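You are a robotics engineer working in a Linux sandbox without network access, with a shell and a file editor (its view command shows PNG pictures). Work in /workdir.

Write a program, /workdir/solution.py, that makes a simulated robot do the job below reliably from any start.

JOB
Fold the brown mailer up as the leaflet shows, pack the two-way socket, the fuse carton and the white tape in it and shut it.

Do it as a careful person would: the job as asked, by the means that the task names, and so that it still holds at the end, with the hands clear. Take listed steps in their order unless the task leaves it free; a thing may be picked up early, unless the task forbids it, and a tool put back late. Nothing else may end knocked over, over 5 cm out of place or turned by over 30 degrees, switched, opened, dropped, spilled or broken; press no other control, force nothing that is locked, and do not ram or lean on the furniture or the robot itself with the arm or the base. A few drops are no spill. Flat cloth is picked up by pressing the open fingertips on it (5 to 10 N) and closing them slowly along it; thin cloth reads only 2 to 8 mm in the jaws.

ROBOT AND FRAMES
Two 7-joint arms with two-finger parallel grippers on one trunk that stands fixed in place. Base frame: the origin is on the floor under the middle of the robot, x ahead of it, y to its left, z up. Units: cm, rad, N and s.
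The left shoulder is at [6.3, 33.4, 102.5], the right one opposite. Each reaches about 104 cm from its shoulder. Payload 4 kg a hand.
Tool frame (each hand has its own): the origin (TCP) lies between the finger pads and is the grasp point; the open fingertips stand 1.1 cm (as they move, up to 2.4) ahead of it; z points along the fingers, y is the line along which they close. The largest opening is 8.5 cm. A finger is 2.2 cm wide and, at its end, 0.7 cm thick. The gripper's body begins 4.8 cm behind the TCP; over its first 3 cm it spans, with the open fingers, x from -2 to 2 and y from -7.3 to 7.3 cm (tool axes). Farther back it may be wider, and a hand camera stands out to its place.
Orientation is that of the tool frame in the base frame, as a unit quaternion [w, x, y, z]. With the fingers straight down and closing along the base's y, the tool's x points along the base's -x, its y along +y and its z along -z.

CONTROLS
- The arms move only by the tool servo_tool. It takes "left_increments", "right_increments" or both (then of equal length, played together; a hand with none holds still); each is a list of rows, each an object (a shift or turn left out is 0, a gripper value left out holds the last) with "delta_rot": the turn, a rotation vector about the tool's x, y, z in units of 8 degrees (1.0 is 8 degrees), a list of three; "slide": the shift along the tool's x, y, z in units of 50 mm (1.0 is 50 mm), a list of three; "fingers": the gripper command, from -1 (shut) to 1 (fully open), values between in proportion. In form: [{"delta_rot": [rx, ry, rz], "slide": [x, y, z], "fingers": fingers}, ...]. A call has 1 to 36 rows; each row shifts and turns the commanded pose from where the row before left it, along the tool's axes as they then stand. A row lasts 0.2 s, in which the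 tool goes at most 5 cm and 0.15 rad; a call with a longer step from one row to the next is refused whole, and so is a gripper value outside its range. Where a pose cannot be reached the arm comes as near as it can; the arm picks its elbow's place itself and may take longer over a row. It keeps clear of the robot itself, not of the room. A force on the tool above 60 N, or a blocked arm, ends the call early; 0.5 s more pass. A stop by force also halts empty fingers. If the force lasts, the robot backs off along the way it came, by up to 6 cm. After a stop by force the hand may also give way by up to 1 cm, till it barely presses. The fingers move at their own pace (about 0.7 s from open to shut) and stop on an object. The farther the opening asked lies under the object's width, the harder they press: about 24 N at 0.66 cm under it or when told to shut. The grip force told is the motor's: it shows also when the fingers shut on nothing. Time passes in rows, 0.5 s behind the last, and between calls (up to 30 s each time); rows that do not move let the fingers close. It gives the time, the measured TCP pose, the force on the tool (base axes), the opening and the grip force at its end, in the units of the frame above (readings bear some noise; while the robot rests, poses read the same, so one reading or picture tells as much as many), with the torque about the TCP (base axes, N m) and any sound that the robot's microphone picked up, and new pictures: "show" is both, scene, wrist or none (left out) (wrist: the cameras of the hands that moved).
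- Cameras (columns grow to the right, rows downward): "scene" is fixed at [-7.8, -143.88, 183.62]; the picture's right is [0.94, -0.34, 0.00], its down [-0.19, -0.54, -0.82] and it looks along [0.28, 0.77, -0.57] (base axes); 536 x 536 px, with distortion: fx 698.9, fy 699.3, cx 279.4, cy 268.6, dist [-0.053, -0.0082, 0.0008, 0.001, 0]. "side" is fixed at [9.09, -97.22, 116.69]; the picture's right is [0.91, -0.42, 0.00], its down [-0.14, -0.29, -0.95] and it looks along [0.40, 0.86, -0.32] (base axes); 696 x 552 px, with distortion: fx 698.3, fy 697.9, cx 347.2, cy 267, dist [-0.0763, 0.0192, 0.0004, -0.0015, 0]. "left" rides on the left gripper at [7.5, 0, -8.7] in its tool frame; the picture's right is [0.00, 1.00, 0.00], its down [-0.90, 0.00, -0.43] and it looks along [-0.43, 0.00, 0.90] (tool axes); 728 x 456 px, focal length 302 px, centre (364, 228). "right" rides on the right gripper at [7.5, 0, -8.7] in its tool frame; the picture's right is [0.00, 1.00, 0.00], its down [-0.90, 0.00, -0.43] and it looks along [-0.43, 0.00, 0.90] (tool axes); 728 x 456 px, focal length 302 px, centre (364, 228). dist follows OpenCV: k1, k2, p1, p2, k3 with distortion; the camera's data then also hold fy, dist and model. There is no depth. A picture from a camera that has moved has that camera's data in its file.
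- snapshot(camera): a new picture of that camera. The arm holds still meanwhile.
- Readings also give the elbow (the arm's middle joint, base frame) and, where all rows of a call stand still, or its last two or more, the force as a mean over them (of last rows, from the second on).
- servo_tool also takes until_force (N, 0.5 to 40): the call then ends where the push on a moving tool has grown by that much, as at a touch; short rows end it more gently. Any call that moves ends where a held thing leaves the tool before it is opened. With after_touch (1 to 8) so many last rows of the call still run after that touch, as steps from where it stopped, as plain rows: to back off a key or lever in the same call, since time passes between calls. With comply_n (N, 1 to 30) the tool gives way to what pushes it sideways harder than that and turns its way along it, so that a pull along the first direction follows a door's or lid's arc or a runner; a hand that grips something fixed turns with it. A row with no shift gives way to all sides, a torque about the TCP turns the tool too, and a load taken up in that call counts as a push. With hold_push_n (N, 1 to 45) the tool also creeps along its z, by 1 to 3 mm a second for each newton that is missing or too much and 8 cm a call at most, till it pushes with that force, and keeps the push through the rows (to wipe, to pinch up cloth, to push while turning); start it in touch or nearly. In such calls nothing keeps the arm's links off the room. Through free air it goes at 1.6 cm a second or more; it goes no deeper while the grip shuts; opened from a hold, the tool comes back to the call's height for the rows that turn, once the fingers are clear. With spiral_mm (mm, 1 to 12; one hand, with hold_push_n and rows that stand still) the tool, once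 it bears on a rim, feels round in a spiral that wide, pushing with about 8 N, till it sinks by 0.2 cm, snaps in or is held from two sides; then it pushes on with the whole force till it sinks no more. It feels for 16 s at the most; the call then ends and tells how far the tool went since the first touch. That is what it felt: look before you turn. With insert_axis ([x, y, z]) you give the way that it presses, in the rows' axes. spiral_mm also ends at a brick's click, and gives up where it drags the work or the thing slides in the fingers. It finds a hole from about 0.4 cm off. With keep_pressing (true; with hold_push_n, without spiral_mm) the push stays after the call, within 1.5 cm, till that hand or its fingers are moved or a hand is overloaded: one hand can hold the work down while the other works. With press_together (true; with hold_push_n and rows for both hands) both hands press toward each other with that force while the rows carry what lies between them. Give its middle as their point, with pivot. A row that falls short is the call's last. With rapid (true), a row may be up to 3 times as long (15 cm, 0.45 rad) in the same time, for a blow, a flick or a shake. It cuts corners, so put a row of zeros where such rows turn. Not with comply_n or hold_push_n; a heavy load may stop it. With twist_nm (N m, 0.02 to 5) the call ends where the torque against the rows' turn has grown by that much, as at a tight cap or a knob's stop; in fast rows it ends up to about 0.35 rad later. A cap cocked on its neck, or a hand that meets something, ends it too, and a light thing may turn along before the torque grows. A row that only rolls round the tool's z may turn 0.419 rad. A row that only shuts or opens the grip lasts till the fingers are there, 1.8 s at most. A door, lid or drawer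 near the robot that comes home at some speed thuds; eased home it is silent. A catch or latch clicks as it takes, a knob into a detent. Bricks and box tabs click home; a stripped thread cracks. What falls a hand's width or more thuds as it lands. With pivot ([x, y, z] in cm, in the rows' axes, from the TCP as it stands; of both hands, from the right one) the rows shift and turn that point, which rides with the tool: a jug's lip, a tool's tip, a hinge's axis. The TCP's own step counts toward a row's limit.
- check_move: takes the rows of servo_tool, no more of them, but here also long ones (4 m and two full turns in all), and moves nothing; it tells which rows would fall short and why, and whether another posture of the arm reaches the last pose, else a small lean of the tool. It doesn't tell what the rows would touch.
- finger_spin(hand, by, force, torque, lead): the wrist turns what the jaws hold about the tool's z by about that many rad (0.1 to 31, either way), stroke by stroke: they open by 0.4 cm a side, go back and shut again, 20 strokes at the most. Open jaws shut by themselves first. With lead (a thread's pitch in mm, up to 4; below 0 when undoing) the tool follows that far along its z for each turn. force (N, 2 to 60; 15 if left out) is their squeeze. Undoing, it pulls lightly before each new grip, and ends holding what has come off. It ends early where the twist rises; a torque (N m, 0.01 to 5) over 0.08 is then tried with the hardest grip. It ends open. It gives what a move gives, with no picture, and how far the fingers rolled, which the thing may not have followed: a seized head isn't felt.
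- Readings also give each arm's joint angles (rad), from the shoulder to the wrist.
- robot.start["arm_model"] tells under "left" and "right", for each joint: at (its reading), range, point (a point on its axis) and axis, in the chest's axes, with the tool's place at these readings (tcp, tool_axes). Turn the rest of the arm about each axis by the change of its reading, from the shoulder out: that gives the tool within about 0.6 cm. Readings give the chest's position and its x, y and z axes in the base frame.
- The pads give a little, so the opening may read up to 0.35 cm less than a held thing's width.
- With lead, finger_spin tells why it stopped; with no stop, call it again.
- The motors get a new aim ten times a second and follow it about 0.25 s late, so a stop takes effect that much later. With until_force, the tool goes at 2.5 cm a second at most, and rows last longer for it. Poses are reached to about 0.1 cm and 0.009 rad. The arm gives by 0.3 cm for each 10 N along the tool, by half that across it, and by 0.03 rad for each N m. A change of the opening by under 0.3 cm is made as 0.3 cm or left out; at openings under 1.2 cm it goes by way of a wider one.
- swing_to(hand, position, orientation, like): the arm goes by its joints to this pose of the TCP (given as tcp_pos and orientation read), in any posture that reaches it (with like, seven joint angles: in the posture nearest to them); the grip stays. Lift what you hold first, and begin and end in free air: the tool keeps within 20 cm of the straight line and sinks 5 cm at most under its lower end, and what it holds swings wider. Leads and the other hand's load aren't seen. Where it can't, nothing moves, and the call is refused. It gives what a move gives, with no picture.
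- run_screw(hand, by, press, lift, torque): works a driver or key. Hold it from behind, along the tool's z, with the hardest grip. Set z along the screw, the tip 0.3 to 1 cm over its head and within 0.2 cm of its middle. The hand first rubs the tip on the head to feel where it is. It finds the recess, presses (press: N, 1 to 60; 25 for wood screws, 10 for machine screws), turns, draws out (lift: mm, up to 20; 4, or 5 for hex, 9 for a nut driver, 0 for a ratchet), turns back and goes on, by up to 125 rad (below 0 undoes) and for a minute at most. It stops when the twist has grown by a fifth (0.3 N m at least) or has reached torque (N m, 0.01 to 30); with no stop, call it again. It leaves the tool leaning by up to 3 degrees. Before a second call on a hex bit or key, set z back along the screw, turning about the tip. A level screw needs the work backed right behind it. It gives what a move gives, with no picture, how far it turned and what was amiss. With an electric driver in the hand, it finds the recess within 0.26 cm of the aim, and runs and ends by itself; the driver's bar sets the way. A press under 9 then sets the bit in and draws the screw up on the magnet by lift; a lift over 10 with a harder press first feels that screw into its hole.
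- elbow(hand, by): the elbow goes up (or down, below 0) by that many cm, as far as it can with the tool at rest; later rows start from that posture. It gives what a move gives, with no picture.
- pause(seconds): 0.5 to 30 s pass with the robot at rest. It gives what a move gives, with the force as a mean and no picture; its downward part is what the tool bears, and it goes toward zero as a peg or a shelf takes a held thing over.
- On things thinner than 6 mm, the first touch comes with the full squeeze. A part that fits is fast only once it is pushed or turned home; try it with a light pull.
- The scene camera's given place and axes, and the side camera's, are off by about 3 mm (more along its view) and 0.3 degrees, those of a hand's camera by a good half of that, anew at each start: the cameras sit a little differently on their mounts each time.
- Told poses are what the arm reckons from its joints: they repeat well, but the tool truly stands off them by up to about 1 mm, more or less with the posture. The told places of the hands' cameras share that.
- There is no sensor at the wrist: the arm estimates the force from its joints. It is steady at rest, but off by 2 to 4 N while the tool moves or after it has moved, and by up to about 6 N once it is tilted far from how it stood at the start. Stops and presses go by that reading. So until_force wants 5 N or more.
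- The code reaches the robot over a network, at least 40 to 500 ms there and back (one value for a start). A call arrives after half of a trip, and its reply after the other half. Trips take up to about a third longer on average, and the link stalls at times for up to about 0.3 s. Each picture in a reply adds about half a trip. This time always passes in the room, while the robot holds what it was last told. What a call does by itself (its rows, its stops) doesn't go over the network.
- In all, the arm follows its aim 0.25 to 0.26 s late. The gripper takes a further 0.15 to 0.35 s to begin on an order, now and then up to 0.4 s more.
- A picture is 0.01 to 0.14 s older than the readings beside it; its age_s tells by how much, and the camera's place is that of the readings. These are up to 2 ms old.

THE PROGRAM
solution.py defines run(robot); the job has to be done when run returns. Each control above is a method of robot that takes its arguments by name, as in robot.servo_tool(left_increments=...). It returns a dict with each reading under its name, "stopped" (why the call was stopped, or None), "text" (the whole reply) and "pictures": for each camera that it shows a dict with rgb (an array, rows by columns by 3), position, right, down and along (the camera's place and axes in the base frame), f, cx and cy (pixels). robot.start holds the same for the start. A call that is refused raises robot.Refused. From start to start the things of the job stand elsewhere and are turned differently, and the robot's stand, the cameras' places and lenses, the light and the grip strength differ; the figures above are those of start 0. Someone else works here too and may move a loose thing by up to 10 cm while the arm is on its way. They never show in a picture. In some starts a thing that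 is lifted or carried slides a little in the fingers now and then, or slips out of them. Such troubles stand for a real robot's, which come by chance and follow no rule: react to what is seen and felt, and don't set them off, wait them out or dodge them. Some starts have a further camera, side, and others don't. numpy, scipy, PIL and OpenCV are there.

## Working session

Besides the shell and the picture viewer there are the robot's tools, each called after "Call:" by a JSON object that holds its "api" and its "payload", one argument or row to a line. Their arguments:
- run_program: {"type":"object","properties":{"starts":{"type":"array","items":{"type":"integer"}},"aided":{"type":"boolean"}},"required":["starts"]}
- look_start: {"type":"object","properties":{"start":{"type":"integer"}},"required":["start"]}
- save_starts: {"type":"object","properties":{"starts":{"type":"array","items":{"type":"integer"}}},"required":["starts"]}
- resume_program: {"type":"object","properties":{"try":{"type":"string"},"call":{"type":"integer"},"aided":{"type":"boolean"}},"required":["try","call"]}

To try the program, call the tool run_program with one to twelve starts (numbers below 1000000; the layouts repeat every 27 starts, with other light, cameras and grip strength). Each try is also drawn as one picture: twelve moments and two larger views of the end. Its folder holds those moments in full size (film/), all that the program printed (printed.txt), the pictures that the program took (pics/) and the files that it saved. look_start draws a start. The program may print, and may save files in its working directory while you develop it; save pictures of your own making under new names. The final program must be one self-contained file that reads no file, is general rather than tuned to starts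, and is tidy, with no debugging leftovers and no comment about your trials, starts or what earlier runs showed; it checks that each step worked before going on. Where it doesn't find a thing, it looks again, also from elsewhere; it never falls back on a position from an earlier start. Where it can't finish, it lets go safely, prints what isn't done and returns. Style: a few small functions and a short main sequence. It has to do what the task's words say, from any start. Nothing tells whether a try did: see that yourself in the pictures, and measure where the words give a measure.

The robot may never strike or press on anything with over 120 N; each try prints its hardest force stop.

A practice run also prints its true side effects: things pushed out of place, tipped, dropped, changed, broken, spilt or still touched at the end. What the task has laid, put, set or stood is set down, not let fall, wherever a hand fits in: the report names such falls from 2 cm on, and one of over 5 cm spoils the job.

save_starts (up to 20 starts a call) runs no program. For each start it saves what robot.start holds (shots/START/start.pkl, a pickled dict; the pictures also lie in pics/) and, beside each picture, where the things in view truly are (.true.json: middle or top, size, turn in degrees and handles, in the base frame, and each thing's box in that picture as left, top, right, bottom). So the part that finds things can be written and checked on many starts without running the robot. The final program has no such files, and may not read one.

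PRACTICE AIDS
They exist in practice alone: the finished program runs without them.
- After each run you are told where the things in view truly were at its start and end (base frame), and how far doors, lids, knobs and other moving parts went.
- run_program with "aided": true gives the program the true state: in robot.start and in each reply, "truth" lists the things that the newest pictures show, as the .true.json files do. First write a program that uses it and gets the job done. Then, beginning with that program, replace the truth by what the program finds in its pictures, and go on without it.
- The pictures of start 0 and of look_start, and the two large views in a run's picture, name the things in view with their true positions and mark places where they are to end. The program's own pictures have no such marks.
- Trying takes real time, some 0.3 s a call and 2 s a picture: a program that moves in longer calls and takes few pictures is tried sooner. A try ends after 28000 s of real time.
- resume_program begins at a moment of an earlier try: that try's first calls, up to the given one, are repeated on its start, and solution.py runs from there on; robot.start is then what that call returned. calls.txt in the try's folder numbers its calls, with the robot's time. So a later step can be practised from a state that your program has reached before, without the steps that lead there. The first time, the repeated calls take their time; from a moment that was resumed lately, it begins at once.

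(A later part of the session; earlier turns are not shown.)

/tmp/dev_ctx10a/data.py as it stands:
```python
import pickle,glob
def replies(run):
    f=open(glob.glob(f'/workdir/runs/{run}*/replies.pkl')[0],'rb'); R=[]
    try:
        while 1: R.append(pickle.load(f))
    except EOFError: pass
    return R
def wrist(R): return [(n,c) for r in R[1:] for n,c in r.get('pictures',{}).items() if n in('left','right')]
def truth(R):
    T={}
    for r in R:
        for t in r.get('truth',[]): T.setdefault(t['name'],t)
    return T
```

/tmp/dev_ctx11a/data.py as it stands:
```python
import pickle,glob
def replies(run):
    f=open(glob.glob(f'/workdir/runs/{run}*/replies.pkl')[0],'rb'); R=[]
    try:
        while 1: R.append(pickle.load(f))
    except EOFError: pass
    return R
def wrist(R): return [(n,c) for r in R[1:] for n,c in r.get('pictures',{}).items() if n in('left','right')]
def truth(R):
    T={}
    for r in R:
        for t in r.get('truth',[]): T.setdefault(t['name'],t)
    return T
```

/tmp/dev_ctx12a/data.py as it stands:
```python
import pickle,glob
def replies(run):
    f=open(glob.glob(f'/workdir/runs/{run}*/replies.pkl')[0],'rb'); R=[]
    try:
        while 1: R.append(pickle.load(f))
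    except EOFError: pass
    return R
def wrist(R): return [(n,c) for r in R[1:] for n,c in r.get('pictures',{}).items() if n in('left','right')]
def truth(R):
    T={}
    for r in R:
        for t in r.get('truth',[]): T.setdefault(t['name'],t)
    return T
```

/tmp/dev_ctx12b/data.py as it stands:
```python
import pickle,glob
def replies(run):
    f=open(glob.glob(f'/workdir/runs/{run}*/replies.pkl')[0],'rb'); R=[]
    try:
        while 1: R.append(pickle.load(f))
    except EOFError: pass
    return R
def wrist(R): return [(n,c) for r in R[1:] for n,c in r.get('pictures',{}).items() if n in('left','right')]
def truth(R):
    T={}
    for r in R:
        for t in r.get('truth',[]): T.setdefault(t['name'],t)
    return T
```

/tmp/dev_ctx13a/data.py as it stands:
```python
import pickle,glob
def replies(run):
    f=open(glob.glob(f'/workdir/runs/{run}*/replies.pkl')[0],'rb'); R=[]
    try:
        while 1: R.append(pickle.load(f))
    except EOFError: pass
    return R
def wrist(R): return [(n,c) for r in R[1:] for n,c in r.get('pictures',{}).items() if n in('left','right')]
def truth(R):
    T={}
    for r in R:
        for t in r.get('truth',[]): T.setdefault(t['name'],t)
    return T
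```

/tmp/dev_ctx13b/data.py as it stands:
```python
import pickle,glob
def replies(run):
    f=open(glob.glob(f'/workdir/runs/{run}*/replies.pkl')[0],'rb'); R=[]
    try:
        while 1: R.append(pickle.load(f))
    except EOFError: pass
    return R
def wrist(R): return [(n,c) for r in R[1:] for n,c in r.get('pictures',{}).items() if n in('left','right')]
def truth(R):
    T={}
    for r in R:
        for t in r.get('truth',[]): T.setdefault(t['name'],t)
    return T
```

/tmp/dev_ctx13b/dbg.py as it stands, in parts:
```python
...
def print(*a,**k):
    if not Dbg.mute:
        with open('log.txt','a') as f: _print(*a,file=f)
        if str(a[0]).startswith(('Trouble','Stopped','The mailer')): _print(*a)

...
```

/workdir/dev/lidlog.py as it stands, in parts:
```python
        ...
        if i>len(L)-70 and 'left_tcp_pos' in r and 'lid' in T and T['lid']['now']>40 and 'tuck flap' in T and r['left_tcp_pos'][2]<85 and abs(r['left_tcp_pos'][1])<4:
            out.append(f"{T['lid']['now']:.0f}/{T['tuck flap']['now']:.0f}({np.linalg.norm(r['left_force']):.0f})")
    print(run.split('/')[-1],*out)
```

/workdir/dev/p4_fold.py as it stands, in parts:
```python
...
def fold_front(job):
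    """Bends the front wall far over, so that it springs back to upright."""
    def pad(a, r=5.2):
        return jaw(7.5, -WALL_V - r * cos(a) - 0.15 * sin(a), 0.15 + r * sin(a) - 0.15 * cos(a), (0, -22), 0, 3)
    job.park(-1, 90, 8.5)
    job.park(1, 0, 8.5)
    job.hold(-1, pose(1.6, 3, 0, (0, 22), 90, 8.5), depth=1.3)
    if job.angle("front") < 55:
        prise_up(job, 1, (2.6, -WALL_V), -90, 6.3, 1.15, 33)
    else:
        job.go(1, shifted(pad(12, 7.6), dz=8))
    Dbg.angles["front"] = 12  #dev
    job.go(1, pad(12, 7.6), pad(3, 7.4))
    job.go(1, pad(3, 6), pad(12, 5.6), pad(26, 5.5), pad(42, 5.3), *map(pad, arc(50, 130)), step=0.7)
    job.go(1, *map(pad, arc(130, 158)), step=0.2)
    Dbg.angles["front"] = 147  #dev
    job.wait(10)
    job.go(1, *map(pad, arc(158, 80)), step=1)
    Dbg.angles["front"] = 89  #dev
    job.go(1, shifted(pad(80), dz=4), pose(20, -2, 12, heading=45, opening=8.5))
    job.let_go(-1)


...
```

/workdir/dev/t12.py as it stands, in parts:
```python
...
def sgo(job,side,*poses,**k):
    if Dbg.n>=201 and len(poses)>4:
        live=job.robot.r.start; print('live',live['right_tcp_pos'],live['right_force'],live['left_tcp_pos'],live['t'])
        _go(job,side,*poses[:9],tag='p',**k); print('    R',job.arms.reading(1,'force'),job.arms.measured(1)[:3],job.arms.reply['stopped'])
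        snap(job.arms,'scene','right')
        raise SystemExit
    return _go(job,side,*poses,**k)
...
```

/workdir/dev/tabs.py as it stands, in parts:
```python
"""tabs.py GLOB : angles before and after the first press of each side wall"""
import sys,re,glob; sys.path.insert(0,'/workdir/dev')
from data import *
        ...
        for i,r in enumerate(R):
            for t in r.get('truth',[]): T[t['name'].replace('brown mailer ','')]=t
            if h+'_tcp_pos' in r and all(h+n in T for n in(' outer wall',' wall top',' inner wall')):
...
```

```bash
cd /workdir; for d in runs/084_* runs/094_*; do echo -n "${d#runs/} "; grep -E "^prise" $d/log.txt | awk '/^prise /{printf "[%s %s %.0f] ",$2,$3,$4} /^prised/{s=""; for(i=1;i<=NF;i++) if($i~/^(fw|lwing|row|low|riw|liw)=/ && $i!~/=(8|9)[0-9]$/) s=s $i " "; printf "%s| ",s}'; echo; done | cut -c1-230; python3 - <<'E'
import sys; sys.path.insert(0,'/workdir/dev')
from data import *
import numpy as np
for run,a,b in (('094_start192',103,114),('094_start192',130,139)):
  R=replies(run); T={}
  for i in range(b):
    r=R[i]
    for t in r.get('truth',[]): T[t['name'].replace('brown mailer ','')]=t
    if i>=a and 'right_tcp_pos' in r: print(i,np.round(r['right_tcp_pos'],2),np.round(r['right_force']),np.round(r['left_force']),T.get('front wall',{}).get('now'),T['brown mailer']['centre'],(r['stopped'] or '')[:40])
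E
```

```text
084_start1092 [0 1.00 11] fw=13 | [0 0.24 3] [0.25 0.47 6] [0.5 0.72 9] lwing=15 | [0 1.02 11] riw=23 | [0 0.98 15] liw=21 | 
084_start1093 [0 0.73 10] fw=14 | [0 0.38 4] [0.25 0.61 8] lwing=16 | [0 0.83 13] riw=21 | 
084_start1094 [0 0.81 12] fw=14 | [0 0.56 8] lwing=14 | [0 0.83 14] riw=22 | [0 0.91 12] liw=26 | 
084_start1095 [0 1.02 13] fw=12 | [0 0.58 6] lwing=14 | [0 0.92 14] riw=27 | [0 0.85 13] liw=23 | 
084_start1096 [0 0.94 13] fw=14 | [0 0.50 7] lwing=15 | [0 0.90 15] riw=19 | [0 0.92 16] liw=26 | 
084_start1098 [0 0.87 12] fw=8 | [0 0.27 3] [0.25 0.50 6] lwing=16 | [0 0.89 16] riw=21 | [0 0.90 13] liw=22 | 
084_start1099 [0 1.01 13] fw=13 | [0 0.51 7] lwing=14 | [0 0.82 14] riw=25 | [0 0.92 16] liw=27 | 
084_start1100 [0 0.85 14] fw=15 | [0 0.66 9] lwing=14 | [0 1.00 17] riw=27 | [0 0.88 15] liw=18 | 
084_start1101 [0 1.02 15] fw=13 | [0 0.50 6] lwing=15 | [0 0.93 18] riw=27 | [0 0.90 13] liw=27 | 
084_start1102 [0 0.99 13] fw=13 | [0 0.49 6] lwing=14 | [0 0.94 14] riw=27 | [0 0.92 15] liw=28 | 
084_start1103 [0 1.00 12] fw=13 | [0 0.37 4] [0.25 0.61 8] lwing=15 | [0 1.05 16] riw=27 | [0 0.92 11] liw=26 | 
084_start1104 [0 0.95 10] fw=12 | [0 0.39 6] [0.25 0.63 8] lwing=15 | [0 0.80 12] riw=24 | [0 0.90 14] liw=26 | 
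094_start192 [0 0.68 10] | [0 0.86 13] fw=7 | [0 0.40 6] [0.25 0.64 9] lwing=15 | [0 0.92 17] riw=23 | [0 0.79 15] liw=18 | 
094_start193 [0 0.81 12] fw=14 | [0 0.23 0] [0.25 0.47 2] [0.5 0.71 5] lwing=15 | [0 0.99 16] riw=23 | [0 0.79 12] liw=20 | 
103 [ 32.71 -26.73  85.12] [-0. -1. -1.] [-0.  0. -0.] 0.0 [36.5, 0.0, 72.2] 
104 [ 32.67 -26.73  85.14] [-0. -1. -1.] [-6.  5. 26.] 0.0 [36.5, 0.0, 72.1] 
105 [ 32.68 -26.74  85.13] [-0. -1. -1.] [-1.  1. 24.] 0.0 [36.5, 0.0, 72.1] 
106 [26.97 -2.34 74.16] [-1. -0. -2.] [-1.  1. 24.] 0.0 [36.5, 0.0, 72.1] 
107 [27.02 -2.29 73.32] [-1. -0.  5.] [-1.  1. 24.] 0.0 [36.5, 0.0, 72.1] 
108 [28.77 -2.3  73.27] [-10.  -0.   4.] [-1.  1. 24.] -0.0 [36.5, 0.0, 72.1] 
109 [30.16 -2.34 77.22] [-0. -1. -2.] [-0.  0. 24.] 0.5 [36.6, 0.0, 72.1] 
110 [30.16 -2.34 77.21] [-0. -1. -2.] [-0.  0. 24.] 0.5 [36.6, 0.0, 72.1] 
111 [26.78 -2.32 77.28] [ 0. -0.  0.] [-0.  0. 24.] 0.5 [36.6, 0.0, 72.1] 
112 [23.9  -7.15 75.15] [-0.  0.  2.] [-0.  1. 24.] 0.5 [36.6, 0.0, 72.1] 
113 [34.5  -7.28 79.01] [-2. -1. -0.] [-0.  0. 24.] 0.5 [36.6, 0.0, 72.1] 
130 [ 33.54 -27.02  85.15] [-1. -0.  0.] [-2.  1. -0.] 0.6 [36.6, 0.0, 72.1] 
131 [ 33.55 -27.03  85.15] [-2. -1.  0.] [ 1. -1. -1.] 0.6 [36.6, 0.0, 72.1] 
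132 [ 33.54 -27.    85.17] [-2. -1. -0.] [-5.  5. 23.] 0.6 [36.6, 0.0, 72.1] 
133 [ 33.55 -27.01  85.16] [-2. -1. -0.] [-1. -0. 21.] 0.6 [36.6, 0.0, 72.1] 
134 [27.48 -2.6  74.13] [-1.  0. -2.] [-2.  1. 21.] 0.6 [36.6, 0.0, 72.1] 
135 [27.52 -2.64 73.34] [-1.  0.  4.] [-2.  1. 21.] 0.6 [36.6, 0.0, 72.1] 
136 [29.09 -2.62 73.29] [-13.   1.   4.] [-1. -0. 20.] 0.5 [36.7, -0.1, 72.1] 
137 [30.71 -2.6  77.24] [-1. -1. -1.] [ 2. -1. 20.] 7.1 [37.0, -0.1, 72.1] 
138 [30.67 -2.59 77.25] [-1. -1. -1.] [ 2. -0. 20.] 7.1 [37.0, -0.1, 72.1] 
```

```bash
cd /workdir; cat > dev/fp.py <<'E'
"""fp.py RUNGLOB: the front wall's prise: place, force and angle at the start and the end of the arc"""
import sys,glob; sys.path.insert(0,'/workdir/dev')
from data import *
import numpy as np
out=[]
for d in sorted(sum((glob.glob('/workdir/runs/'+g) for g in sys.argv[1:]),[])):
    try: R=replies(d.split('/')[-1])
    except Exception: continue
    T={}; S=[]
    for i,r in enumerate(R[:170]):
        for t in r.get('truth',[]): T[t['name'].replace('brown mailer ','')]=t
        S.append((T.get('front wall',{}).get('now',0),T.get('brown mailer',{}).get('centre',[0])[0]))
        if i>3 and all('right_tcp_pos' in R[k] for k in(i,i-1,i-2,i-3)) and R[i-3]['right_tcp_pos'][2]<73.6 and 76.8<R[i-2]['right_tcp_pos'][2]<77.8 and R[i-3]['left_force'][2]>8 and abs(R[i-3]['right_tcp_pos'][1])<6:
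            a,b=R[i-3],R[i-1]
            out.append((S[i-3][1],f"{d.split('/')[-1]} x{S[i-3][1]:.1f} F0 {a['right_force'][0]:.0f},{a['right_force'][2]:.0f} F1 {b['right_force'][0]:.0f} hold {a['left_force'][2]:.0f} slid {S[i-1][1]-S[i-3][1]:.1f} ang {S[i-1][0]:.0f}>{S[i][0]:.0f} z0 {a['right_tcp_pos'][2]:.2f} d {a['right_tcp_pos'][0]-S[i-3][1]:.2f} {b['right_tcp_pos'][0]-S[i-1][1]:.2f}")); break
for _,l in sorted(out): print(l)
E
python3 dev/fp.py '079_*' '080_*' '084_*' '094_*' '076_*' | head -36
```

```text
080_start1080 x36.5 F0 -14,6 F1 -1 hold 23 slid 0.2 ang 5>5 z0 73.27 d -7.67 -6.33
094_start192 x36.5 F0 -10,4 F1 -0 hold 24 slid 0.1 ang 0>0 z0 73.27 d -7.73 -6.44
076_start108 x36.6 F0 -14,5 F1 -11 hold 22 slid 0.2 ang 31>12 z0 73.25 d -7.70 -6.80
079_start1080 x36.6 F0 -13,6 F1 -1 hold 22 slid 0.1 ang 6>6 z0 73.26 d -7.71 -6.28
080_start1083 x36.9 F0 -14,6 F1 -8 hold 22 slid 0.3 ang 32>13 z0 73.26 d -7.63 -6.75
080_start135 x37.2 F0 -15,6 F1 -13 hold 21 slid 0.3 ang 31>13 z0 73.23 d -7.62 -6.90
076_start111 x37.7 F0 -15,5 F1 -10 hold 20 slid 0.3 ang 31>12 z0 73.26 d -7.64 -6.79
084_start1098 x38.6 F0 -12,6 F1 0 hold 23 slid 0.2 ang 8>8 z0 73.26 d -7.76 -6.30
076_start126 x38.9 F0 -15,8 F1 -10 hold 22 slid 0.2 ang 32>13 z0 73.25 d -7.72 -6.82
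079_start1105 x40.8 F0 -14,7 F1 -11 hold 22 slid 0.3 ang 31>12 z0 73.27 d -7.57 -6.77
076_start106 x41.0 F0 -14,5 F1 -10 hold 19 slid 0.3 ang 31>12 z0 73.28 d -7.58 -6.75
076_start104 x41.5 F0 -16,6 F1 -11 hold 19 slid 0.4 ang 32>13 z0 73.24 d -7.67 -6.88
084_start1103 x41.5 F0 -12,6 F1 -9 hold 21 slid 0.2 ang 32>13 z0 73.27 d -7.59 -6.74
079_start1082 x41.8 F0 -13,6 F1 -8 hold 19 slid 0.3 ang 31>12 z0 73.25 d -7.70 -6.85
076_start137 x42.3 F0 -14,6 F1 -11 hold 19 slid 0.3 ang 32>13 z0 73.23 d -7.75 -6.90
084_start1095 x43.8 F0 -13,7 F1 -10 hold 20 slid 0.3 ang 31>12 z0 73.26 d -7.66 -6.80
080_start1088 x43.9 F0 -14,4 F1 -12 hold 19 slid 0.2 ang 33>14 z0 73.16 d -7.59 -6.71
079_start1097 x44.3 F0 -10,2 F1 -8 hold 19 slid 0.2 ang 32>13 z0 73.15 d -7.69 -6.91
084_start1093 x44.3 F0 -10,3 F1 -6 hold 19 slid 0.2 ang 33>14 z0 73.12 d -7.63 -6.78
094_start193 x44.3 F0 -12,2 F1 -7 hold 20 slid 0.2 ang 34>14 z0 73.14 d -7.75 -6.86
084_start1092 x44.4 F0 -11,6 F1 -8 hold 20 slid 0.3 ang 32>13 z0 73.26 d -7.70 -6.82
084_start1094 x44.4 F0 -12,4 F1 -9 hold 20 slid 0.3 ang 34>14 z0 73.16 d -7.64 -6.82
084_start1096 x44.8 F0 -13,5 F1 -6 hold 18 slid 0.3 ang 34>14 z0 73.11 d -7.52 -6.69
084_start1101 x44.8 F0 -16,4 F1 -9 hold 17 slid 0.3 ang 32>13 z0 73.25 d -7.80 -6.93
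084_start1100 x44.9 F0 -14,3 F1 -9 hold 20 slid 0.1 ang 35>15 z0 73.10 d -7.59 -6.58
079_start1089 x45.0 F0 -12,4 F1 -7 hold 22 slid 0.2 ang 30>11 z0 73.29 d -7.63 -6.86
084_start1099 x45.1 F0 -13,6 F1 -9 hold 17 slid 0.3 ang 32>13 z0 73.23 d -7.74 -6.90
079_start1081 x45.2 F0 -12,6 F1 -10 hold 18 slid 0.3 ang 32>13 z0 73.26 d -7.69 -6.78
084_start1104 x45.2 F0 -10,7 F1 -6 hold 20 slid 0.4 ang 31>12 z0 73.26 d -7.54 -6.81
084_start1102 x45.5 F0 -13,5 F1 -10 hold 18 slid 0.4 ang 32>13 z0 73.28 d -7.69 -6.95
```

```bash
cd /workdir; ls dev; wc -l dev/p*.py; cat dev/final; cat /tmp/sub.py; grep -n "FIRM_GIVE\|0\.6\b" dev/p*.py | head -40
```

```text
all
d5.py
data.py
dbg.py
dry
ears.py
elb.py
ends.py
ev.py
evset.py
fake.py
final
fp.py
hist.py
items.py
lg
lib0.py
lid.py
lidlog.py
lk.py
lookreg.py
looks.py
m.png
m2.png
maps.py
mk
mkset.py
offline.py
p0_head.py
p1_motion.py
p2_model.py
p3_see.py
p3b_job.py
p4_fold.py
p4_v1.py
p5_lay.py
p6_pack.py
p6b_lid.py
p7_main.py
prs.py
q.py
regtop.py
rooms.py
sc100.py
sc137.py
sheet.py
show.py
side.py
sl
slip.py
srch.py
summ.py
t1.py
t10.py
t11.py
t12.py
t13.py
t14.py
t2.py
t3.py
t4.py
t5.py
t6.py
t7.py
t8.py
t9.py
tabs.py
tc.py
tuckfit.py
unused.py
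vis.py
x171.py
x193.py
xa.py
xtab.py
xx.py
    1 dev/p0_head.py
  258 dev/p1_motion.py
   51 dev/p2_model.py
  171 dev/p3_see.py
  167 dev/p3b_job.py
  314 dev/p4_fold.py
  201 dev/p4_v1.py
  261 dev/p5_lay.py
  105 dev/p6_pack.py
   95 dev/p6b_lid.py
   37 dev/p7_main.py
   17 dev/prs.py
 1678 total
#!/bin/bash
cd /workdir/dev; cat p0_head.py p1_motion.py p2_model.py p3_see.py p3b_job.py p5_lay.py p4_fold.py p6_pack.py p6b_lid.py p7_main.py | grep -v '#dev$' | sed 's/ and not Dbg.dry//' > ../solution.py
python3 -m py_compile ../solution.py; grep -n 'Dbg' ../solution.py
def sub(f,a,b):
    s=open('/workdir/dev/'+f).read(); assert s.count(a)==1,(f,a,s.count(a)); open('/workdir/dev/'+f,'w').write(s.replace(a,b))
dev/p1_motion.py:125:        rest = vec(-bearing, 0.6, 0, 1.5, 0, 1.1, 0)
dev/p3_see.py:89:        letters = (np.abs(u) < 2.6) & (np.abs(v - 0.75) < 0.6)
dev/p3b_job.py:55:        self.go(side, shifted(touch, dz=-depth), step=0.6)
dev/p3b_job.py:137:        if score > (0.6 if job.walled() else 0.8) * area and min(lids) - 35 < seen["lid"] < max(lids) + 35:
dev/p4_fold.py:25:FIRM_GIVE = 0.48
dev/p4_fold.py:44:        if give > FIRM_GIVE:
dev/p4_fold.py:50:    job.go(side, pad(width * cos(angle) + 0.3, width * sin(angle)), pad(width + 1.2, width * sin(angle)), step=0.6)
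dev/p4_fold.py:52:    if give > FIRM_GIVE:
dev/p4_fold.py:161:    job.go(-1, *map(wing, np.linspace(1, 0.5, 4)), shifted(wing(0.5), dy=-0.6), step=0.5)
dev/p4_fold.py:312:    job.go(-1, on_side(0.7), step=0.6)
dev/p4_v1.py:42:        self.go(side, shifted(touch, dz=-depth), step=0.6)
dev/p4_v1.py:68:    job.go(side, pad(width * cos(angle) + 0.3, width * sin(angle)), pad(width + 1, width * sin(angle)), step=0.6)
dev/p5_lay.py:96:    opening = SIZES[name][1 if abs(turn) <= 45 else 0] + (0.6 if name == TAPE else 1.2)
dev/p5_lay.py:114:    lean = max(far - UPRIGHT_REACH, 0) / -0.6 / cos(heading - bearing) * vec(cos(heading), sin(heading))
dev/p6_pack.py:10:    return abs(job.arms.reading(side, "width") - SIZES[name][1]) < 0.6 and np.hypot(*job.arms.told[side][3:5]) < 3
dev/p6_pack.py:50:    return set_down(job, side, job.box.place(side, goal), 0.8 if SLOTS[name] else 0.6)
dev/p6_pack.py:58:    job.go(side, fingers(6.2 - SIZES[name][1], 1), fingers(1.5, 1), step=0.6)
dev/p6b_lid.py:38:    job.go(1, *[grip(a, a / 5 - 12) for a in arc(108, 63)], step=0.6)
dev/p6b_lid.py:58:    job.go(side, *map(sweep, arc(157, 75)), step=0.6)
dev/p6b_lid.py:84:    job.go(-1, astride(50, 63), step=0.6)
```

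```bash
cd /workdir; cat dev/p3b_job.py; cat dev/p4_fold.py
```

```text
# ---------------------------------------------------------------- acting and checking

SLACK, LID_SLACK, SPREADS = 20, 7, (24, 16, 32)


class Job:
    """The hands, the items, the mailer's frame and the angles at which its creases were last seen."""

    def __init__(self, robot):
        self.robot, self.arms = robot, Arms(robot)
        self.box, self.room, self.inside, self.items, self.angles, self.held = None, None, None, {}, {}, {}

    def angle(self, name):
        return self.angles.get(name, 0)

    def walled(self):
        return self.angle(("outer", -1)) > 70

    def shift_box(self, by):
        self.box = Frame(*(self.box.origin + by), self.box.yaw)

    def go(self, side, *poses, **options):
        return self.arms.go(side, *[self.box.place(side, p) for p in poses], **options)

    def both(self, ways, **options):
        return self.arms.move({side: [self.box.place(side, p) for p in way] for side, way in ways.items()}, **options)

    def view(self, side):
        picture = self.robot.snapshot(camera=HANDS[side])["pictures"][HANDS[side]]
        return View(picture, self.arms.reading(side, "width"))

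    def look(self):
        """Pictures of the mailer from both sides."""
        eyes = [pose(17, v, 30, (35, 0), 0) for v in (-3, 5)] if self.walled() else [pose(21, 0, 28, (18, 0), 0)]
        way, views = [pose(27, -3, 20, heading=0)], []
        for side in HANDS:
            self.park(side, None)
        for eye in eyes:
            self.both({side: [eye] if views else [*way, eye] for side in HANDS})
            views += [self.view(side) for side in HANDS]
        self.arms.settle()
        self.both({side: way for side in HANDS})
        return views

    def wait(self, seconds):
        self.arms.note(self.robot.pause(seconds=seconds))

    def hold(self, side, p, depth=1.6, via=()):
        """Presses the card onto the table, without a sideways push."""
        touch = shifted(p, dz=CARD + 1.1 * sin(np.hypot(*p[3:5])))
        self.go(side, *via, shifted(touch, dz=8), shifted(touch, dz=0.8))
        self.held[side] = touch
        self.go(side, shifted(touch, dz=-depth), step=0.6)
        push = self.arms.reading(side, "force")
        self.arms.go(side, shifted(self.arms.told[side], *0.06 * push[:2]))

    def let_go(self, side, height=8):
        touch = self.held.pop(side)
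        touch[6] = min(1.2 * touch[6], 8.5)
        self.go(side, touch, shifted(touch, dz=1.5), shifted(touch, dz=height))

    def park(self, side, heading, opening=0):
        """Takes a hand out beside the box, where it has room to turn."""
        now = self.box.unplace(side, self.arms.told[side])
        self.go(side, pose(27, max(now[1], -3), max(now[2], 10), now[3:5] * (0.5, 0), min(now[5], 245), now[6]),
                pose(27, -3, 12, (0, 0), np.clip(now[5], 150, 240), opening))
        self.arms.unflip(side)
        if heading is not None:
            self.go(side, pose(27, -3, 12, (0, 0), heading, opening))


def stand_by(job):
    job.arms.move({side: [pose(38, -46 * side, 104, heading=0)] for side in HANDS})
    job.arms.settle()


def survey(job, spread):
    """Pictures of the whole workplace."""
    views = []
    for x, lean in ((48, 0), (55, -28)):
        job.arms.move({side: [pose(x, -spread * side, 110, (lean, 0), 0)] for side in HANDS})
        views += [job.view(side) for side in HANDS]
    stand_by(job)
    return views


def set_down(job, side, p, gap=1.0):
    """Lowers what is held until it stands, and lets go of it. False if it was lost on the way."""
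    arms = job.arms
    width = float(arms.reading(side, "width"))
    if not arms.go(side, shifted(p, dz=-0.1), step=0.4, carrying=True, until_force=7):
        p = arms.told[side]
    kept = "left the tool" not in str(arms.reply["stopped"])
    arms.go(side, *[shifted(p, opening=min(width + gap, 8.5))] * 5)
    arms.go(side, shifted(arms.told[side], dz=4), step=1.5)
    return kept


def clear_hands(job):
    """Sets down or lets go of whatever the hands have, and draws them back."""
    for side in HANDS:
        now, width = job.arms.told[side], float(job.arms.reading(side, "width"))
        with suppress(Failed, job.robot.Refused):
            if side in job.held:
                job.let_go(side)
            elif now[6] == 0 and width > 2:
                set_down(job, side, vec(*now[:2], TABLE + 0.8, *now[3:]))
            else:
                now = shifted(now, opening=min(width + 1.5, 8.5) if width > 0.15 else 0)
                job.arms.go(side, now, now, now, shifted(now, *(-6 * axes_of(now)[:, 2] + (0, 0, 3))), step=1.5)


@contextmanager
def trying(job):
    """Ends a step that goes wrong with the hands clear, so that it can be looked at and tried again."""
    try:
        yield
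    except (Failed, job.robot.Refused) as trouble:
        print("Trouble:", trouble)
        clear_hands(job)


def find_mailer(job, wanted):
    """The mailer's frame and the angles of its creases, seen from close by or else from high up."""
    def fitted(guess):
        frame, seen = fit_mailer(views, job.box, guess, [*{"lid": 0, **wanted}])
        return *cover(views, frame, seen), frame, seen
    hoped = {**job.angles, **wanted}
    lids = job.angle("lid"), hoped.get("lid", 0)
    for look in (job.look, lambda: survey(job, SPREADS[0])):
        views = look()
        fit = fitted(hoped)
        score, area, frame, seen = fit if bent(fit[3], wanted) else max(fit, fitted(job.angles), key=lambda f: f[0])
        report(job, frame, seen, wanted, score / area, bent(seen, wanted))  #dev
        if score > (0.6 if job.walled() else 0.8) * area and min(lids) - 35 < seen["lid"] < max(lids) + 35:
            return frame, seen
    raise Failed("the mailer does not lie as it should")


def bent(seen, wanted):
    return all(seen[name] > angle - (LID_SLACK if name == "lid" else SLACK)
               for name, angle in wanted.items() if angle > 45)


def stands_as(job, wanted):
    """Looks at the mailer and notes where it is. True if its folds stand at the wanted angles."""
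    frame, seen = find_mailer(job, wanted)
    if not job.walled() or np.linalg.norm(frame.origin - job.box.origin) > 0.7 or abs(frame.yaw - job.box.yaw) > 2.5:
        job.box = frame
    Dbg.box = job.box  #dev
    job.angles = {**job.angles, **wanted} if bent(seen, wanted) else seen
    return bent(seen, wanted)


def fold(job, action, wanted, *side):
    """Does a step until it is seen to be done. One that was cut short is always given a second go."""
    for attempt in range(3):
        finished = False
        with trying(job):
            action(job, *side)
            finished = True
        if stands_as(job, wanted) and (finished or attempt):
            return
        print("Trouble: a fold is not as it should be")
    raise Failed("the card does not stay as it should")


# ---------------------------------------------------------------- folding

def jaw(u, v, z, lean, heading, opening):
    """The pose that puts the inner tip edge of one finger (the one at heading - 90) on a point."""
    p = pose(u, v, z, lean, heading, opening)
    p[:3] -= opening / 2 * axes_of(p)[:, 1]
    return p


def aimed(back, closing, heading_near):
    """Lean and heading of a hand whose body lies toward `back` and which closes about along `closing`."""
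    z = -vec(*back) / np.linalg.norm(back)
    y = vec(*closing) - z * (z @ closing)
    y /= np.linalg.norm(y)
    p = pose_of(np.zeros(3), np.c_[np.cross(y, z), y, z], heading_near, 0)
    return p[3:5], p[5]


def arc(first, last, step=8):
    return np.linspace(first, last, int(np.ceil(abs(last - first) / step)) + 1)


FIRM_GIVE = 0.48


def prise_up(job, side, crease, out, width, overlap, angle):
    """Lifts a flat panel's edge by the friction of a pad pushed against it, and feels where the blank lies."""
    def pad(reach, z):
        return jaw(*(vec(*crease) + way * reach), z - 0.05, way * (3.5 + 2 * min(z, 5.5)), out + 90, 8.5)

    def push_to(reach):
        if not job.go(side, shifted(pad(reach, 0), dz=-0.2), step=0.4, until_force=32):
            raise Failed("something is in the finger's way")
        return job.arms.lag(side) @ outward
    way = vec(cos(out), sin(out))
    outward = job.box.points((side * way[0], way[1], 0)) - job.box.origin
    job.go(side, shifted(pad(width + 1.2, 0), dz=8), shifted(pad(width + 1.2, 0), dz=0.8))
    push_to(width + 1.2)
    for deeper in (0, 0.25, 0.5, 0.75, 1):
        give = push_to(width - overlap - deeper)
        print('prise', deeper, f'{give:.2f}', job.arms.reading(side, "force") @ outward)  #dev
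        if give > FIRM_GIVE:
            job.shift_box((max(give - overlap, 0) - deeper) * outward)
            break
    holder = job.arms.measured(-side)
    job.go(side, *[pad(width * cos(a) - overlap, width * sin(a)) for a in arc(0, angle, 5)], step=0.3)
    job.wait(3)
    job.go(side, pad(width * cos(angle) + 0.3, width * sin(angle)), pad(width + 1.2, width * sin(angle)), step=0.6)
    print('prised', f'{(job.arms.measured(-side) - holder)[:3] @ outward:.2f}', state())  #dev
    if give > FIRM_GIVE:
        job.shift_box((min(give - overlap, 0) + (job.arms.measured(-side) - holder)[:3] @ outward) * outward)


def fold_front(job):
    """Bends the front wall far over, so that it springs back to upright."""
    def pad(a, r=5.2):
        return jaw(7.5, -WALL_V - r * cos(a) - 0.15 * sin(a), 0.15 + r * sin(a) - 0.15 * cos(a), (0, -22), 0, 3)
    job.park(-1, 90, 8.5)
    job.park(1, 0, 8.5)
    job.hold(-1, pose(1.6, 3, 0, (0, 22), 90, 8.5), depth=1.3)
    if job.angle("front") < 55:
        prise_up(job, 1, (2.6, -WALL_V), -90, 6.3, 1.15, 33)
    else:
        job.go(1, shifted(pad(12, 7.6), dz=8))
    Dbg.angles["front"] = 12  #dev
    job.go(1, pad(12, 7.6), pad(3, 7.4))
    job.go(1, pad(3, 6), pad(12, 5.6), pad(26, 5.5), pad(42, 5.3), *map(pad, arc(50, 130)), step=0.7)
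    job.go(1, *map(pad, arc(130, 158)), step=0.2)
    Dbg.angles["front"] = 147  #dev
    job.wait(10)
    job.go(1, *map(pad, arc(158, 80)), step=1)
    Dbg.angles["front"] = 89  #dev
    job.go(1, shifted(pad(80), dz=4), pose(20, -2, 12, heading=45, opening=8.5))
    job.let_go(-1)


def raise_back(job):
    """Gets a finger under the lid, by way of its wing, and swings lid and back wall up."""
    def under(u, z, lean=58):
        return jaw(u, 18.6, z, (lean, 0), 90, 8.5)

    def carrying(a, u=8.6):
        rise, way = (np.interp(a, (12, 50, 90, 130), y) for y in ((14, 20, 30, 32), (90, 65, 85, 105)))
        lean, heading = aimed((cos(rise), sin(rise) * cos(way), sin(rise) * sin(way)), (0, sin(a), -cos(a)), 90 + a)
        return jaw(u, WALL_V + 12.6 * cos(a), 12.6 * sin(a), lean, heading, 8.5)
    job.hold(1, pose(6, 18.7, 0, (4, 0), 270), depth=1.4)
    prise_up(job, -1, (WING_U, 18.7), 0, 5.5, 0.65, 34)
    Dbg.angles["wing", -1] = 13  #dev
    job.let_go(1, 10)
    job.hold(1, pose(2, 0.5, 0, (0, -16), 270, 8.5), depth=1.1)
    job.go(-1, under(16, 4), under(15.2, 1))
    job.go(-1, under(15.2, 0.65), under(13.2, 0.65), under(12, 1.5, 63), carrying(11.5, 10.5), carrying(12), step=0.5)
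    job.go(-1, *map(carrying, arc(12, 99)), step=1.2)
    Dbg.angles.update(back=97, lid=6)  #dev
    job.wait(8)
    job.go(-1, *map(carrying, arc(99, 46)), step=1.5)
    Dbg.angles.update(back=55, lid=0)  #dev
    job.go(-1, carrying(46, 18))
    job.let_go(1, 10)


def fold_back(job):
    """Bends the back wall far over, so that it springs back to upright."""
    def behind(a, u=7):
        r = np.interp(a, (60, 100), (9.5, 5.7))
        back = [np.interp(a, (50, 90, 140), y) for y in ((0.84, 0.8, 0.45), (0.44, 0.2, 0), (0.32, 0.56, 0.9))]
        normal = vec(0, sin(a), -cos(a))
        lean, heading = aimed(back, np.cross(vec(0, sin(min(a, 100)), -cos(min(a, 100))), back), 90)
        axes = axes_of(pose(0, 0, 0, lean, heading))
        gap = 0.15 + 1.1 * abs(axes[:, 0] @ normal) + 0.62 * abs(axes[:, 1] @ normal)
        return pose(*(vec(u, WALL_V + r * cos(a), 0.15 + r * sin(a)) + gap * normal), lean, heading)
    job.park(-1, 90, 8.5)
    job.park(1, 240)
    if job.angle("back") < 48:
        raise_back(job)
    job.hold(1, pose(18.5, 0, 0, (12, 0), 0, 8.5), depth=1.3, via=[pose(18, -4, 12, (12, 0), 180, 8.5)])
    job.go(-1, behind(45, 20), behind(45, 16))
    job.go(-1, behind(45), *map(behind, arc(52, 130)), step=0.8)
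    job.go(-1, *map(behind, arc(130, 160)), step=0.2)
    Dbg.angles.update(back=149, lid=0)  #dev
    job.wait(10)
    job.go(-1, *map(behind, arc(160, 78)), step=1)
    Dbg.angles.update(back=88, lid=0)  #dev
    job.go(-1, behind(78, 22))
    job.let_go(1, 10)


def on_lid(lid, u, along, inward):
    """A point given along the lid and inward from it."""
    return vec(u, WALL_V - along * sin(lid) - inward * cos(lid), HINGE_Z + along * cos(lid) - inward * sin(lid))


def lid_pose(lid, tip, back, closing, heading_near, opening):
    hinge = on_lid(lid, 0, 0, 0)
    lean, heading = aimed(on_lid(lid, *back) - hinge, on_lid(lid, *closing) - hinge, heading_near)
    return pose(*on_lid(lid, *tip), lean, heading, opening)


def nudge_front(job):
    """Pushes the front wall back in, which folding its ears has spread."""
    def against(gap):
        return pose(7.8, -WALL_V - 1.35 - gap, 4.6, (70, 7), 96)
    job.go(-1, shifted(against(2), dx=10), against(2))
    job.go(-1, against(-0.3), against(2), step=0.4)
    job.go(-1, shifted(against(2), dx=14))


def lean_lid(job):
    """Straightens the wing that was lifted and leans the lid back, out of the way of the side walls."""
    def wing(k, opening=0, out=0):
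        a = -22 * k
        way = vec(cos(a), 0, sin(a))
        back = way * sin(50) + vec(0, cos(50), 0)
        return lid_pose(-36 * k, vec(WING_U, 7, 0) + 3 * way + out * back, back, (sin(a), 0, -cos(a)), 180 - a, opening)
    job.go(-1, shifted(wing(0, 5, 7), dx=6), wing(0, 5, 7))
    job.go(-1, wing(0, 5), wing(0), wing(0), step=2)
    job.go(-1, *map(wing, np.linspace(0, 1, 6)), step=0.4)
    job.wait(6)
    job.go(-1, *map(wing, np.linspace(1, 0.5, 4)), shifted(wing(0.5), dy=-0.6), step=0.5)
    Dbg.angles.update({("wing", -1): -6, "lid": -15})  #dev
    job.go(-1, wing(0.4, 3), wing(0.4, 3, 7), shifted(wing(0.4, 3, 7), dx=6), step=2)


def hold_base(job, side):
    """One hand presses on the base between the walls, the other stands ready beside the box."""
    job.park(side, 240, 4)
    job.park(-side, 90)
    job.hold(side, pose(2, -0.7, 0, (0, 0), 270, 4), depth=1.0, via=[pose(2, -2, 12, (0, 0), 270, 4)])


def fold_ears(job, side):
    """Sweeps both ears of one side round with the side of the shut fingers."""
    def beside(end, a):
        r, gap = np.interp(a, (0, 30), (4.35, 3.8)), 0.15 + 1.1 * abs(cos(a)) + 0.31 * abs(sin(a))
        way = np.interp(a, (40, 110), (0, -18)) if end > 0 else np.interp(a, (0, 60), (14, 0))
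        return pose(EAR_U + r * cos(a) + gap * sin(a), end * (WALL_V - r * sin(a) + gap * cos(a)), 2.8,
                    (63 * cos(way), 63 * sin(way)), 90 + way)
    hold_base(job, -side)
    for end, name in ((1, "back ear"), (-1, "front ear")):
        if job.angle((name, side)) > 90 - SLACK:
            continue
        start = shifted(beside(end, 0), -1, 4.2 * end, 0.8)
        job.go(side, shifted(start, dx=9, dz=5), shifted(start, dx=2, dz=2))
        job.go(side, start, *[beside(end, a) for a in arc(0, 155)], step=0.8)
        Dbg.angles[name, side] = 150  #dev
        job.wait(10)
        job.go(side, *[beside(end, a) for a in arc(155, 75)], step=1)
        Dbg.angles[name, side] = 89  #dev
        job.go(side, shifted(beside(end, 75), dx=8, dz=3))
    job.let_go(-side, 12)


def square_up(job):
    """Makes way for the side walls."""
    hold_base(job, 1)
    nudge_front(job)
    lean_lid(job)
    job.let_go(1, 12)


def on_side(opening, z=3.1):
    """The pose that pinches a side wall from above."""
    return pose(9.5 - max(opening - 1, 0) / 2, -0.2, z, (0, -28), 270, opening)


ABOVE_SIDE = pose(9.5, -2, 10, (0, -10), 270, 3)
PRESSES = (9.7, 5.7), (9.35, 5.0), (9.35, 4.4), (9.35, 3.9)


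def side_finger(u, z, lean, heading=180, opening=0):
    return jaw(u, -0.8, z, (lean, 0), min(heading, 270 - 0.4 * lean), opening)


def rolling(a):
    """The pose that has one finger outside the outer wall and the other on the inner wall, at this angle."""
    lean = np.interp(a, (65, 110, 150), (26, 16, 0))
    gap = 0.15 + 0.65 * max(cos(a + lean), 0)
    u, z = 9.7 - 4.5 * sin(a) + gap * cos(a), 7.1 + 4.5 * cos(a) + gap * sin(a)
    return side_finger(u, z, lean, 270, (np.interp(a, (65, 90), (11.2, 10.0)) - u) / cos(lean))


def roll_side(job, side):
    """Raises the outer wall, rolls the inner wall over it and pinches the two."""
    def raising(a):
        return side_finger(SIDE_U + 10.9 * cos(a), 10.9 * sin(a), np.interp(a, (8, 80), (50, 30)),
                           np.interp(a, (20, 75), (180, 270)), np.interp(a, (70, 100), (0, 5.4)))
    job.park(side, 180)
    job.go(side, side_finger(25.5, 4, 25), side_finger(24.6, 0.55, 25))
    job.go(side, side_finger(23.3, 0.55, 25), side_finger(22.4, 1.2, 40), *map(raising, arc(8, 100)), step=1)
    Dbg.angles.update({("outer", side): 80, ("top", side): 10, ("inner", side): 48})  #dev
    job.go(side, *map(rolling, arc(65, 150)), step=0.5)
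    Dbg.angles.update({("outer", side): 90, ("top", side): 55, ("inner", side): 125})  #dev
    job.go(side, on_side(2.4), on_side(0.7), on_side(0.7), step=0.5)
    print('pinch', job.arms.reading(side, "width"), state())  #dev
    if not 0.88 < job.arms.reading(side, "width") < 2.3 and not Dbg.dry:
        raise Failed("the side wall did not roll over")


def press_tabs(job, side):
    """The other hand presses on the pinched wall, harder each time. True once its tabs click into the base."""
    def pressing(u, z):
        return pose(-u, 2.8, z, (57, -13), 257)
    job.go(-side, pressing(2, 11))
    for u, z in PRESSES:
        job.go(-side, pressing(u, 8.2))
        job.both({side: [on_side(0.7, 2.5)], -side: [pressing(u, z)]}, step=0.12)
        job.wait(2)
        print('tabs', z, job.arms.clicks, job.arms.reading(-side, "force"), state())  #dev
        Dbg.angles.update({("top", side): 90, ("inner", side): 90})  #dev
        job.go(-side, pressing(u, 8.2))
        if job.arms.clicks:
            break
    job.go(-side, pressing(2, 11), pose(3, -2, 12, (20, 0), 255))
    return job.arms.clicks > 0


def press_top(job, side):
    job.hold(side, pose(9.25, -0.5, HEIGHT, (0, 0), 270), depth=1.3)
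    job.wait(5)
    print('pressed', state())  #dev
    job.let_go(side, 5)


def latch_side(job, side):
    """One hand rolls a side wall up, the other holds the base down and then presses the tabs home."""
    def hold_down():
        job.hold(-side, pose(3.1, -0.8, 0, (0, 0), 270), depth=1.2, via=[pose(3.1, -2, 12, (0, 0), 270)])
    job.park(side, 90, 8.5)
    job.park(-side, 240)
    hold_down()
    if job.angle(("outer", side)) < 35:
        prise_up(job, side, (16.5, -0.3), 0, 6.45, 1.15, 56)
    Dbg.angles.update({("top", side): 2, ("inner", side): 26})  #dev
    roll_side(job, side)
    job.let_go(-side, 10)
    if not press_tabs(job, side) and not Dbg.dry:
        hold_down()
        job.go(side, on_side(0.7), on_side(2.4), *map(rolling, arc(150, 65)), shifted(rolling(65), dz=5), step=0.5)
        raise Failed("the tabs did not click")
    job.park(-side, None)
    job.go(side, on_side(0.7), shifted(on_side(1), opening=3), shifted(on_side(1), opening=3), ABOVE_SIDE)


def fold_side(job, side):
    """Latches a side wall, unless it has clicked already, and presses its top flat."""
    if job.arms.clicks:
        job.park(side, 240)
    else:
        latch_side(job, side)
    press_top(job, side)


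def make_side(job, side):
    """A side wall counts as done when it is seen to stand and its tabs were heard to click."""
    job.arms.clicks = 0
    fold(job, fold_side, {(name, side): 90 for name in ("outer", "top", "inner")}, side)
    if not job.arms.clicks and not Dbg.dry:
        raise Failed("the side wall is not latched")


BOX_X = 53


def place_box(job):
    """Slides the box, by its left wall, to where both hands get round it."""
    job.park(-1, 240, 3)
    job.go(-1, shifted(ABOVE_SIDE, dz=2), ABOVE_SIDE, shifted(on_side(1), opening=3))
    job.go(-1, on_side(0.7), on_side(0.7), step=0.2)
    job.box = Frame(BOX_X, np.clip(job.box.origin[1], -1, 1), TABLE, -90)
    job.go(-1, on_side(0.7), step=0.6)
    job.go(-1, shifted(on_side(1), opening=3), shifted(on_side(1), opening=3), ABOVE_SIDE)
    press_top(job, -1)
```

```bash
cd /workdir; cat dev/fp.py; python3 dev/fp.py '084_*' '094_*' | head -60; cat dev/p7_main.py; cat dev/all
```

```text
"""fp.py RUNGLOB: the front wall's prise: place, force and angle at the start and the end of the arc"""
import sys,glob; sys.path.insert(0,'/workdir/dev')
from data import *
import numpy as np
out=[]
for d in sorted(sum((glob.glob('/workdir/runs/'+g) for g in sys.argv[1:]),[])):
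    try: R=replies(d.split('/')[-1])
    except Exception: continue
    T={}; S=[]
    for i,r in enumerate(R[:170]):
        for t in r.get('truth',[]): T[t['name'].replace('brown mailer ','')]=t
        S.append((T.get('front wall',{}).get('now',0),T.get('brown mailer',{}).get('centre',[0])[0]))
        if i>3 and all('right_tcp_pos' in R[k] for k in(i,i-1,i-2,i-3)) and R[i-3]['right_tcp_pos'][2]<73.6 and 76.8<R[i-2]['right_tcp_pos'][2]<77.8 and R[i-3]['left_force'][2]>8 and abs(R[i-3]['right_tcp_pos'][1])<6:
            a,b=R[i-3],R[i-1]
            out.append((S[i-3][1],f"{d.split('/')[-1]} x{S[i-3][1]:.1f} F0 {a['right_force'][0]:.0f},{a['right_force'][2]:.0f} F1 {b['right_force'][0]:.0f} hold {a['left_force'][2]:.0f} slid {S[i-1][1]-S[i-3][1]:.1f} ang {S[i-1][0]:.0f}>{S[i][0]:.0f} z0 {a['right_tcp_pos'][2]:.2f} d {a['right_tcp_pos'][0]-S[i-3][1]:.2f} {b['right_tcp_pos'][0]-S[i-1][1]:.2f}")); break
for _,l in sorted(out): print(l)
094_start192 x36.5 F0 -10,4 F1 -0 hold 24 slid 0.1 ang 0>0 z0 73.27 d -7.73 -6.44
084_start1098 x38.6 F0 -12,6 F1 0 hold 23 slid 0.2 ang 8>8 z0 73.26 d -7.76 -6.30
084_start1103 x41.5 F0 -12,6 F1 -9 hold 21 slid 0.2 ang 32>13 z0 73.27 d -7.59 -6.74
084_start1095 x43.8 F0 -13,7 F1 -10 hold 20 slid 0.3 ang 31>12 z0 73.26 d -7.66 -6.80
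084_start1093 x44.3 F0 -10,3 F1 -6 hold 19 slid 0.2 ang 33>14 z0 73.12 d -7.63 -6.78
094_start193 x44.3 F0 -12,2 F1 -7 hold 20 slid 0.2 ang 34>14 z0 73.14 d -7.75 -6.86
084_start1092 x44.4 F0 -11,6 F1 -8 hold 20 slid 0.3 ang 32>13 z0 73.26 d -7.70 -6.82
084_start1094 x44.4 F0 -12,4 F1 -9 hold 20 slid 0.3 ang 34>14 z0 73.16 d -7.64 -6.82
084_start1096 x44.8 F0 -13,5 F1 -6 hold 18 slid 0.3 ang 34>14 z0 73.11 d -7.52 -6.69
084_start1101 x44.8 F0 -16,4 F1 -9 hold 17 slid 0.3 ang 32>13 z0 73.25 d -7.80 -6.93
084_start1100 x44.9 F0 -14,3 F1 -9 hold 20 slid 0.1 ang 35>15 z0 73.10 d -7.59 -6.58
084_start1099 x45.1 F0 -13,6 F1 -9 hold 17 slid 0.3 ang 32>13 z0 73.23 d -7.74 -6.90
084_start1104 x45.2 F0 -10,7 F1 -6 hold 20 slid 0.4 ang 31>12 z0 73.26 d -7.54 -6.81
084_start1102 x45.5 F0 -13,5 F1 -10 hold 18 slid 0.4 ang 32>13 z0 73.28 d -7.69 -6.95


# ---------------------------------------------------------------- the job

def ears(name, angle):
    return {(name, side): angle for side in HANDS}


STEPS = [
    ("lay the blank out", lay_out),
    ("fold the front wall", fold, fold_front, {"front": 89, **ears("front ear", -20)}),
    ("fold the back wall", fold, fold_back, {"back": 89, ("wing", -1): 14, **ears("back ear", -22)}),
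    ("fold the right ears", fold, fold_ears, {"front": 82, ("front ear", 1): 88, ("back ear", 1): 88}, 1),
    ("fold the left ears", fold, fold_ears, {"front": 80, ("front ear", -1): 88, ("back ear", -1): 88}, -1),
    ("square the walls up", fold, square_up, {"front": 89, ("wing", -1): -4, "lid": -12}),
    ("fold the right wall", make_side, 1),
    ("fold the left wall", make_side, -1),
    ("place the box", fold, place_box, {}),
    *[(f"pack the {name}", pack, name) for name in SIZES],
    ("fold the tuck flap", fold, fold_tuck, {"tuck": 63, "lid": 0}),
    ("fold the right wing", fold, fold_wing, {("wing", 1): 88}, 1),
    ("fold the left wing", fold, fold_wing, {("wing", -1): 88}, -1),
    ("shut the lid", fold, shut_lid, {"lid": 90, "tuck": 90}),
    ("draw the hands back", stand_by)]


def run(robot):
    job = Job(robot)
    begin(job)  #dev
    for done, (_, step, *arguments) in enumerate(STEPS):
        try:
            step(job, *arguments)
        except Exception as trouble:
            clear_hands(job)
            print(f"Stopped: {trouble}. Not done: {', '.join(name for name, *_ in STEPS[done:])}.")
            return
    print("The mailer is folded, packed and shut.")
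#!/bin/bash
/workdir/dev/mk p1_motion.py p2_model.py p3_see.py p3b_job.py p5_lay.py p4_fold.py p6_pack.py p6b_lid.py dbg.py d5.py p7_main.py $1
```

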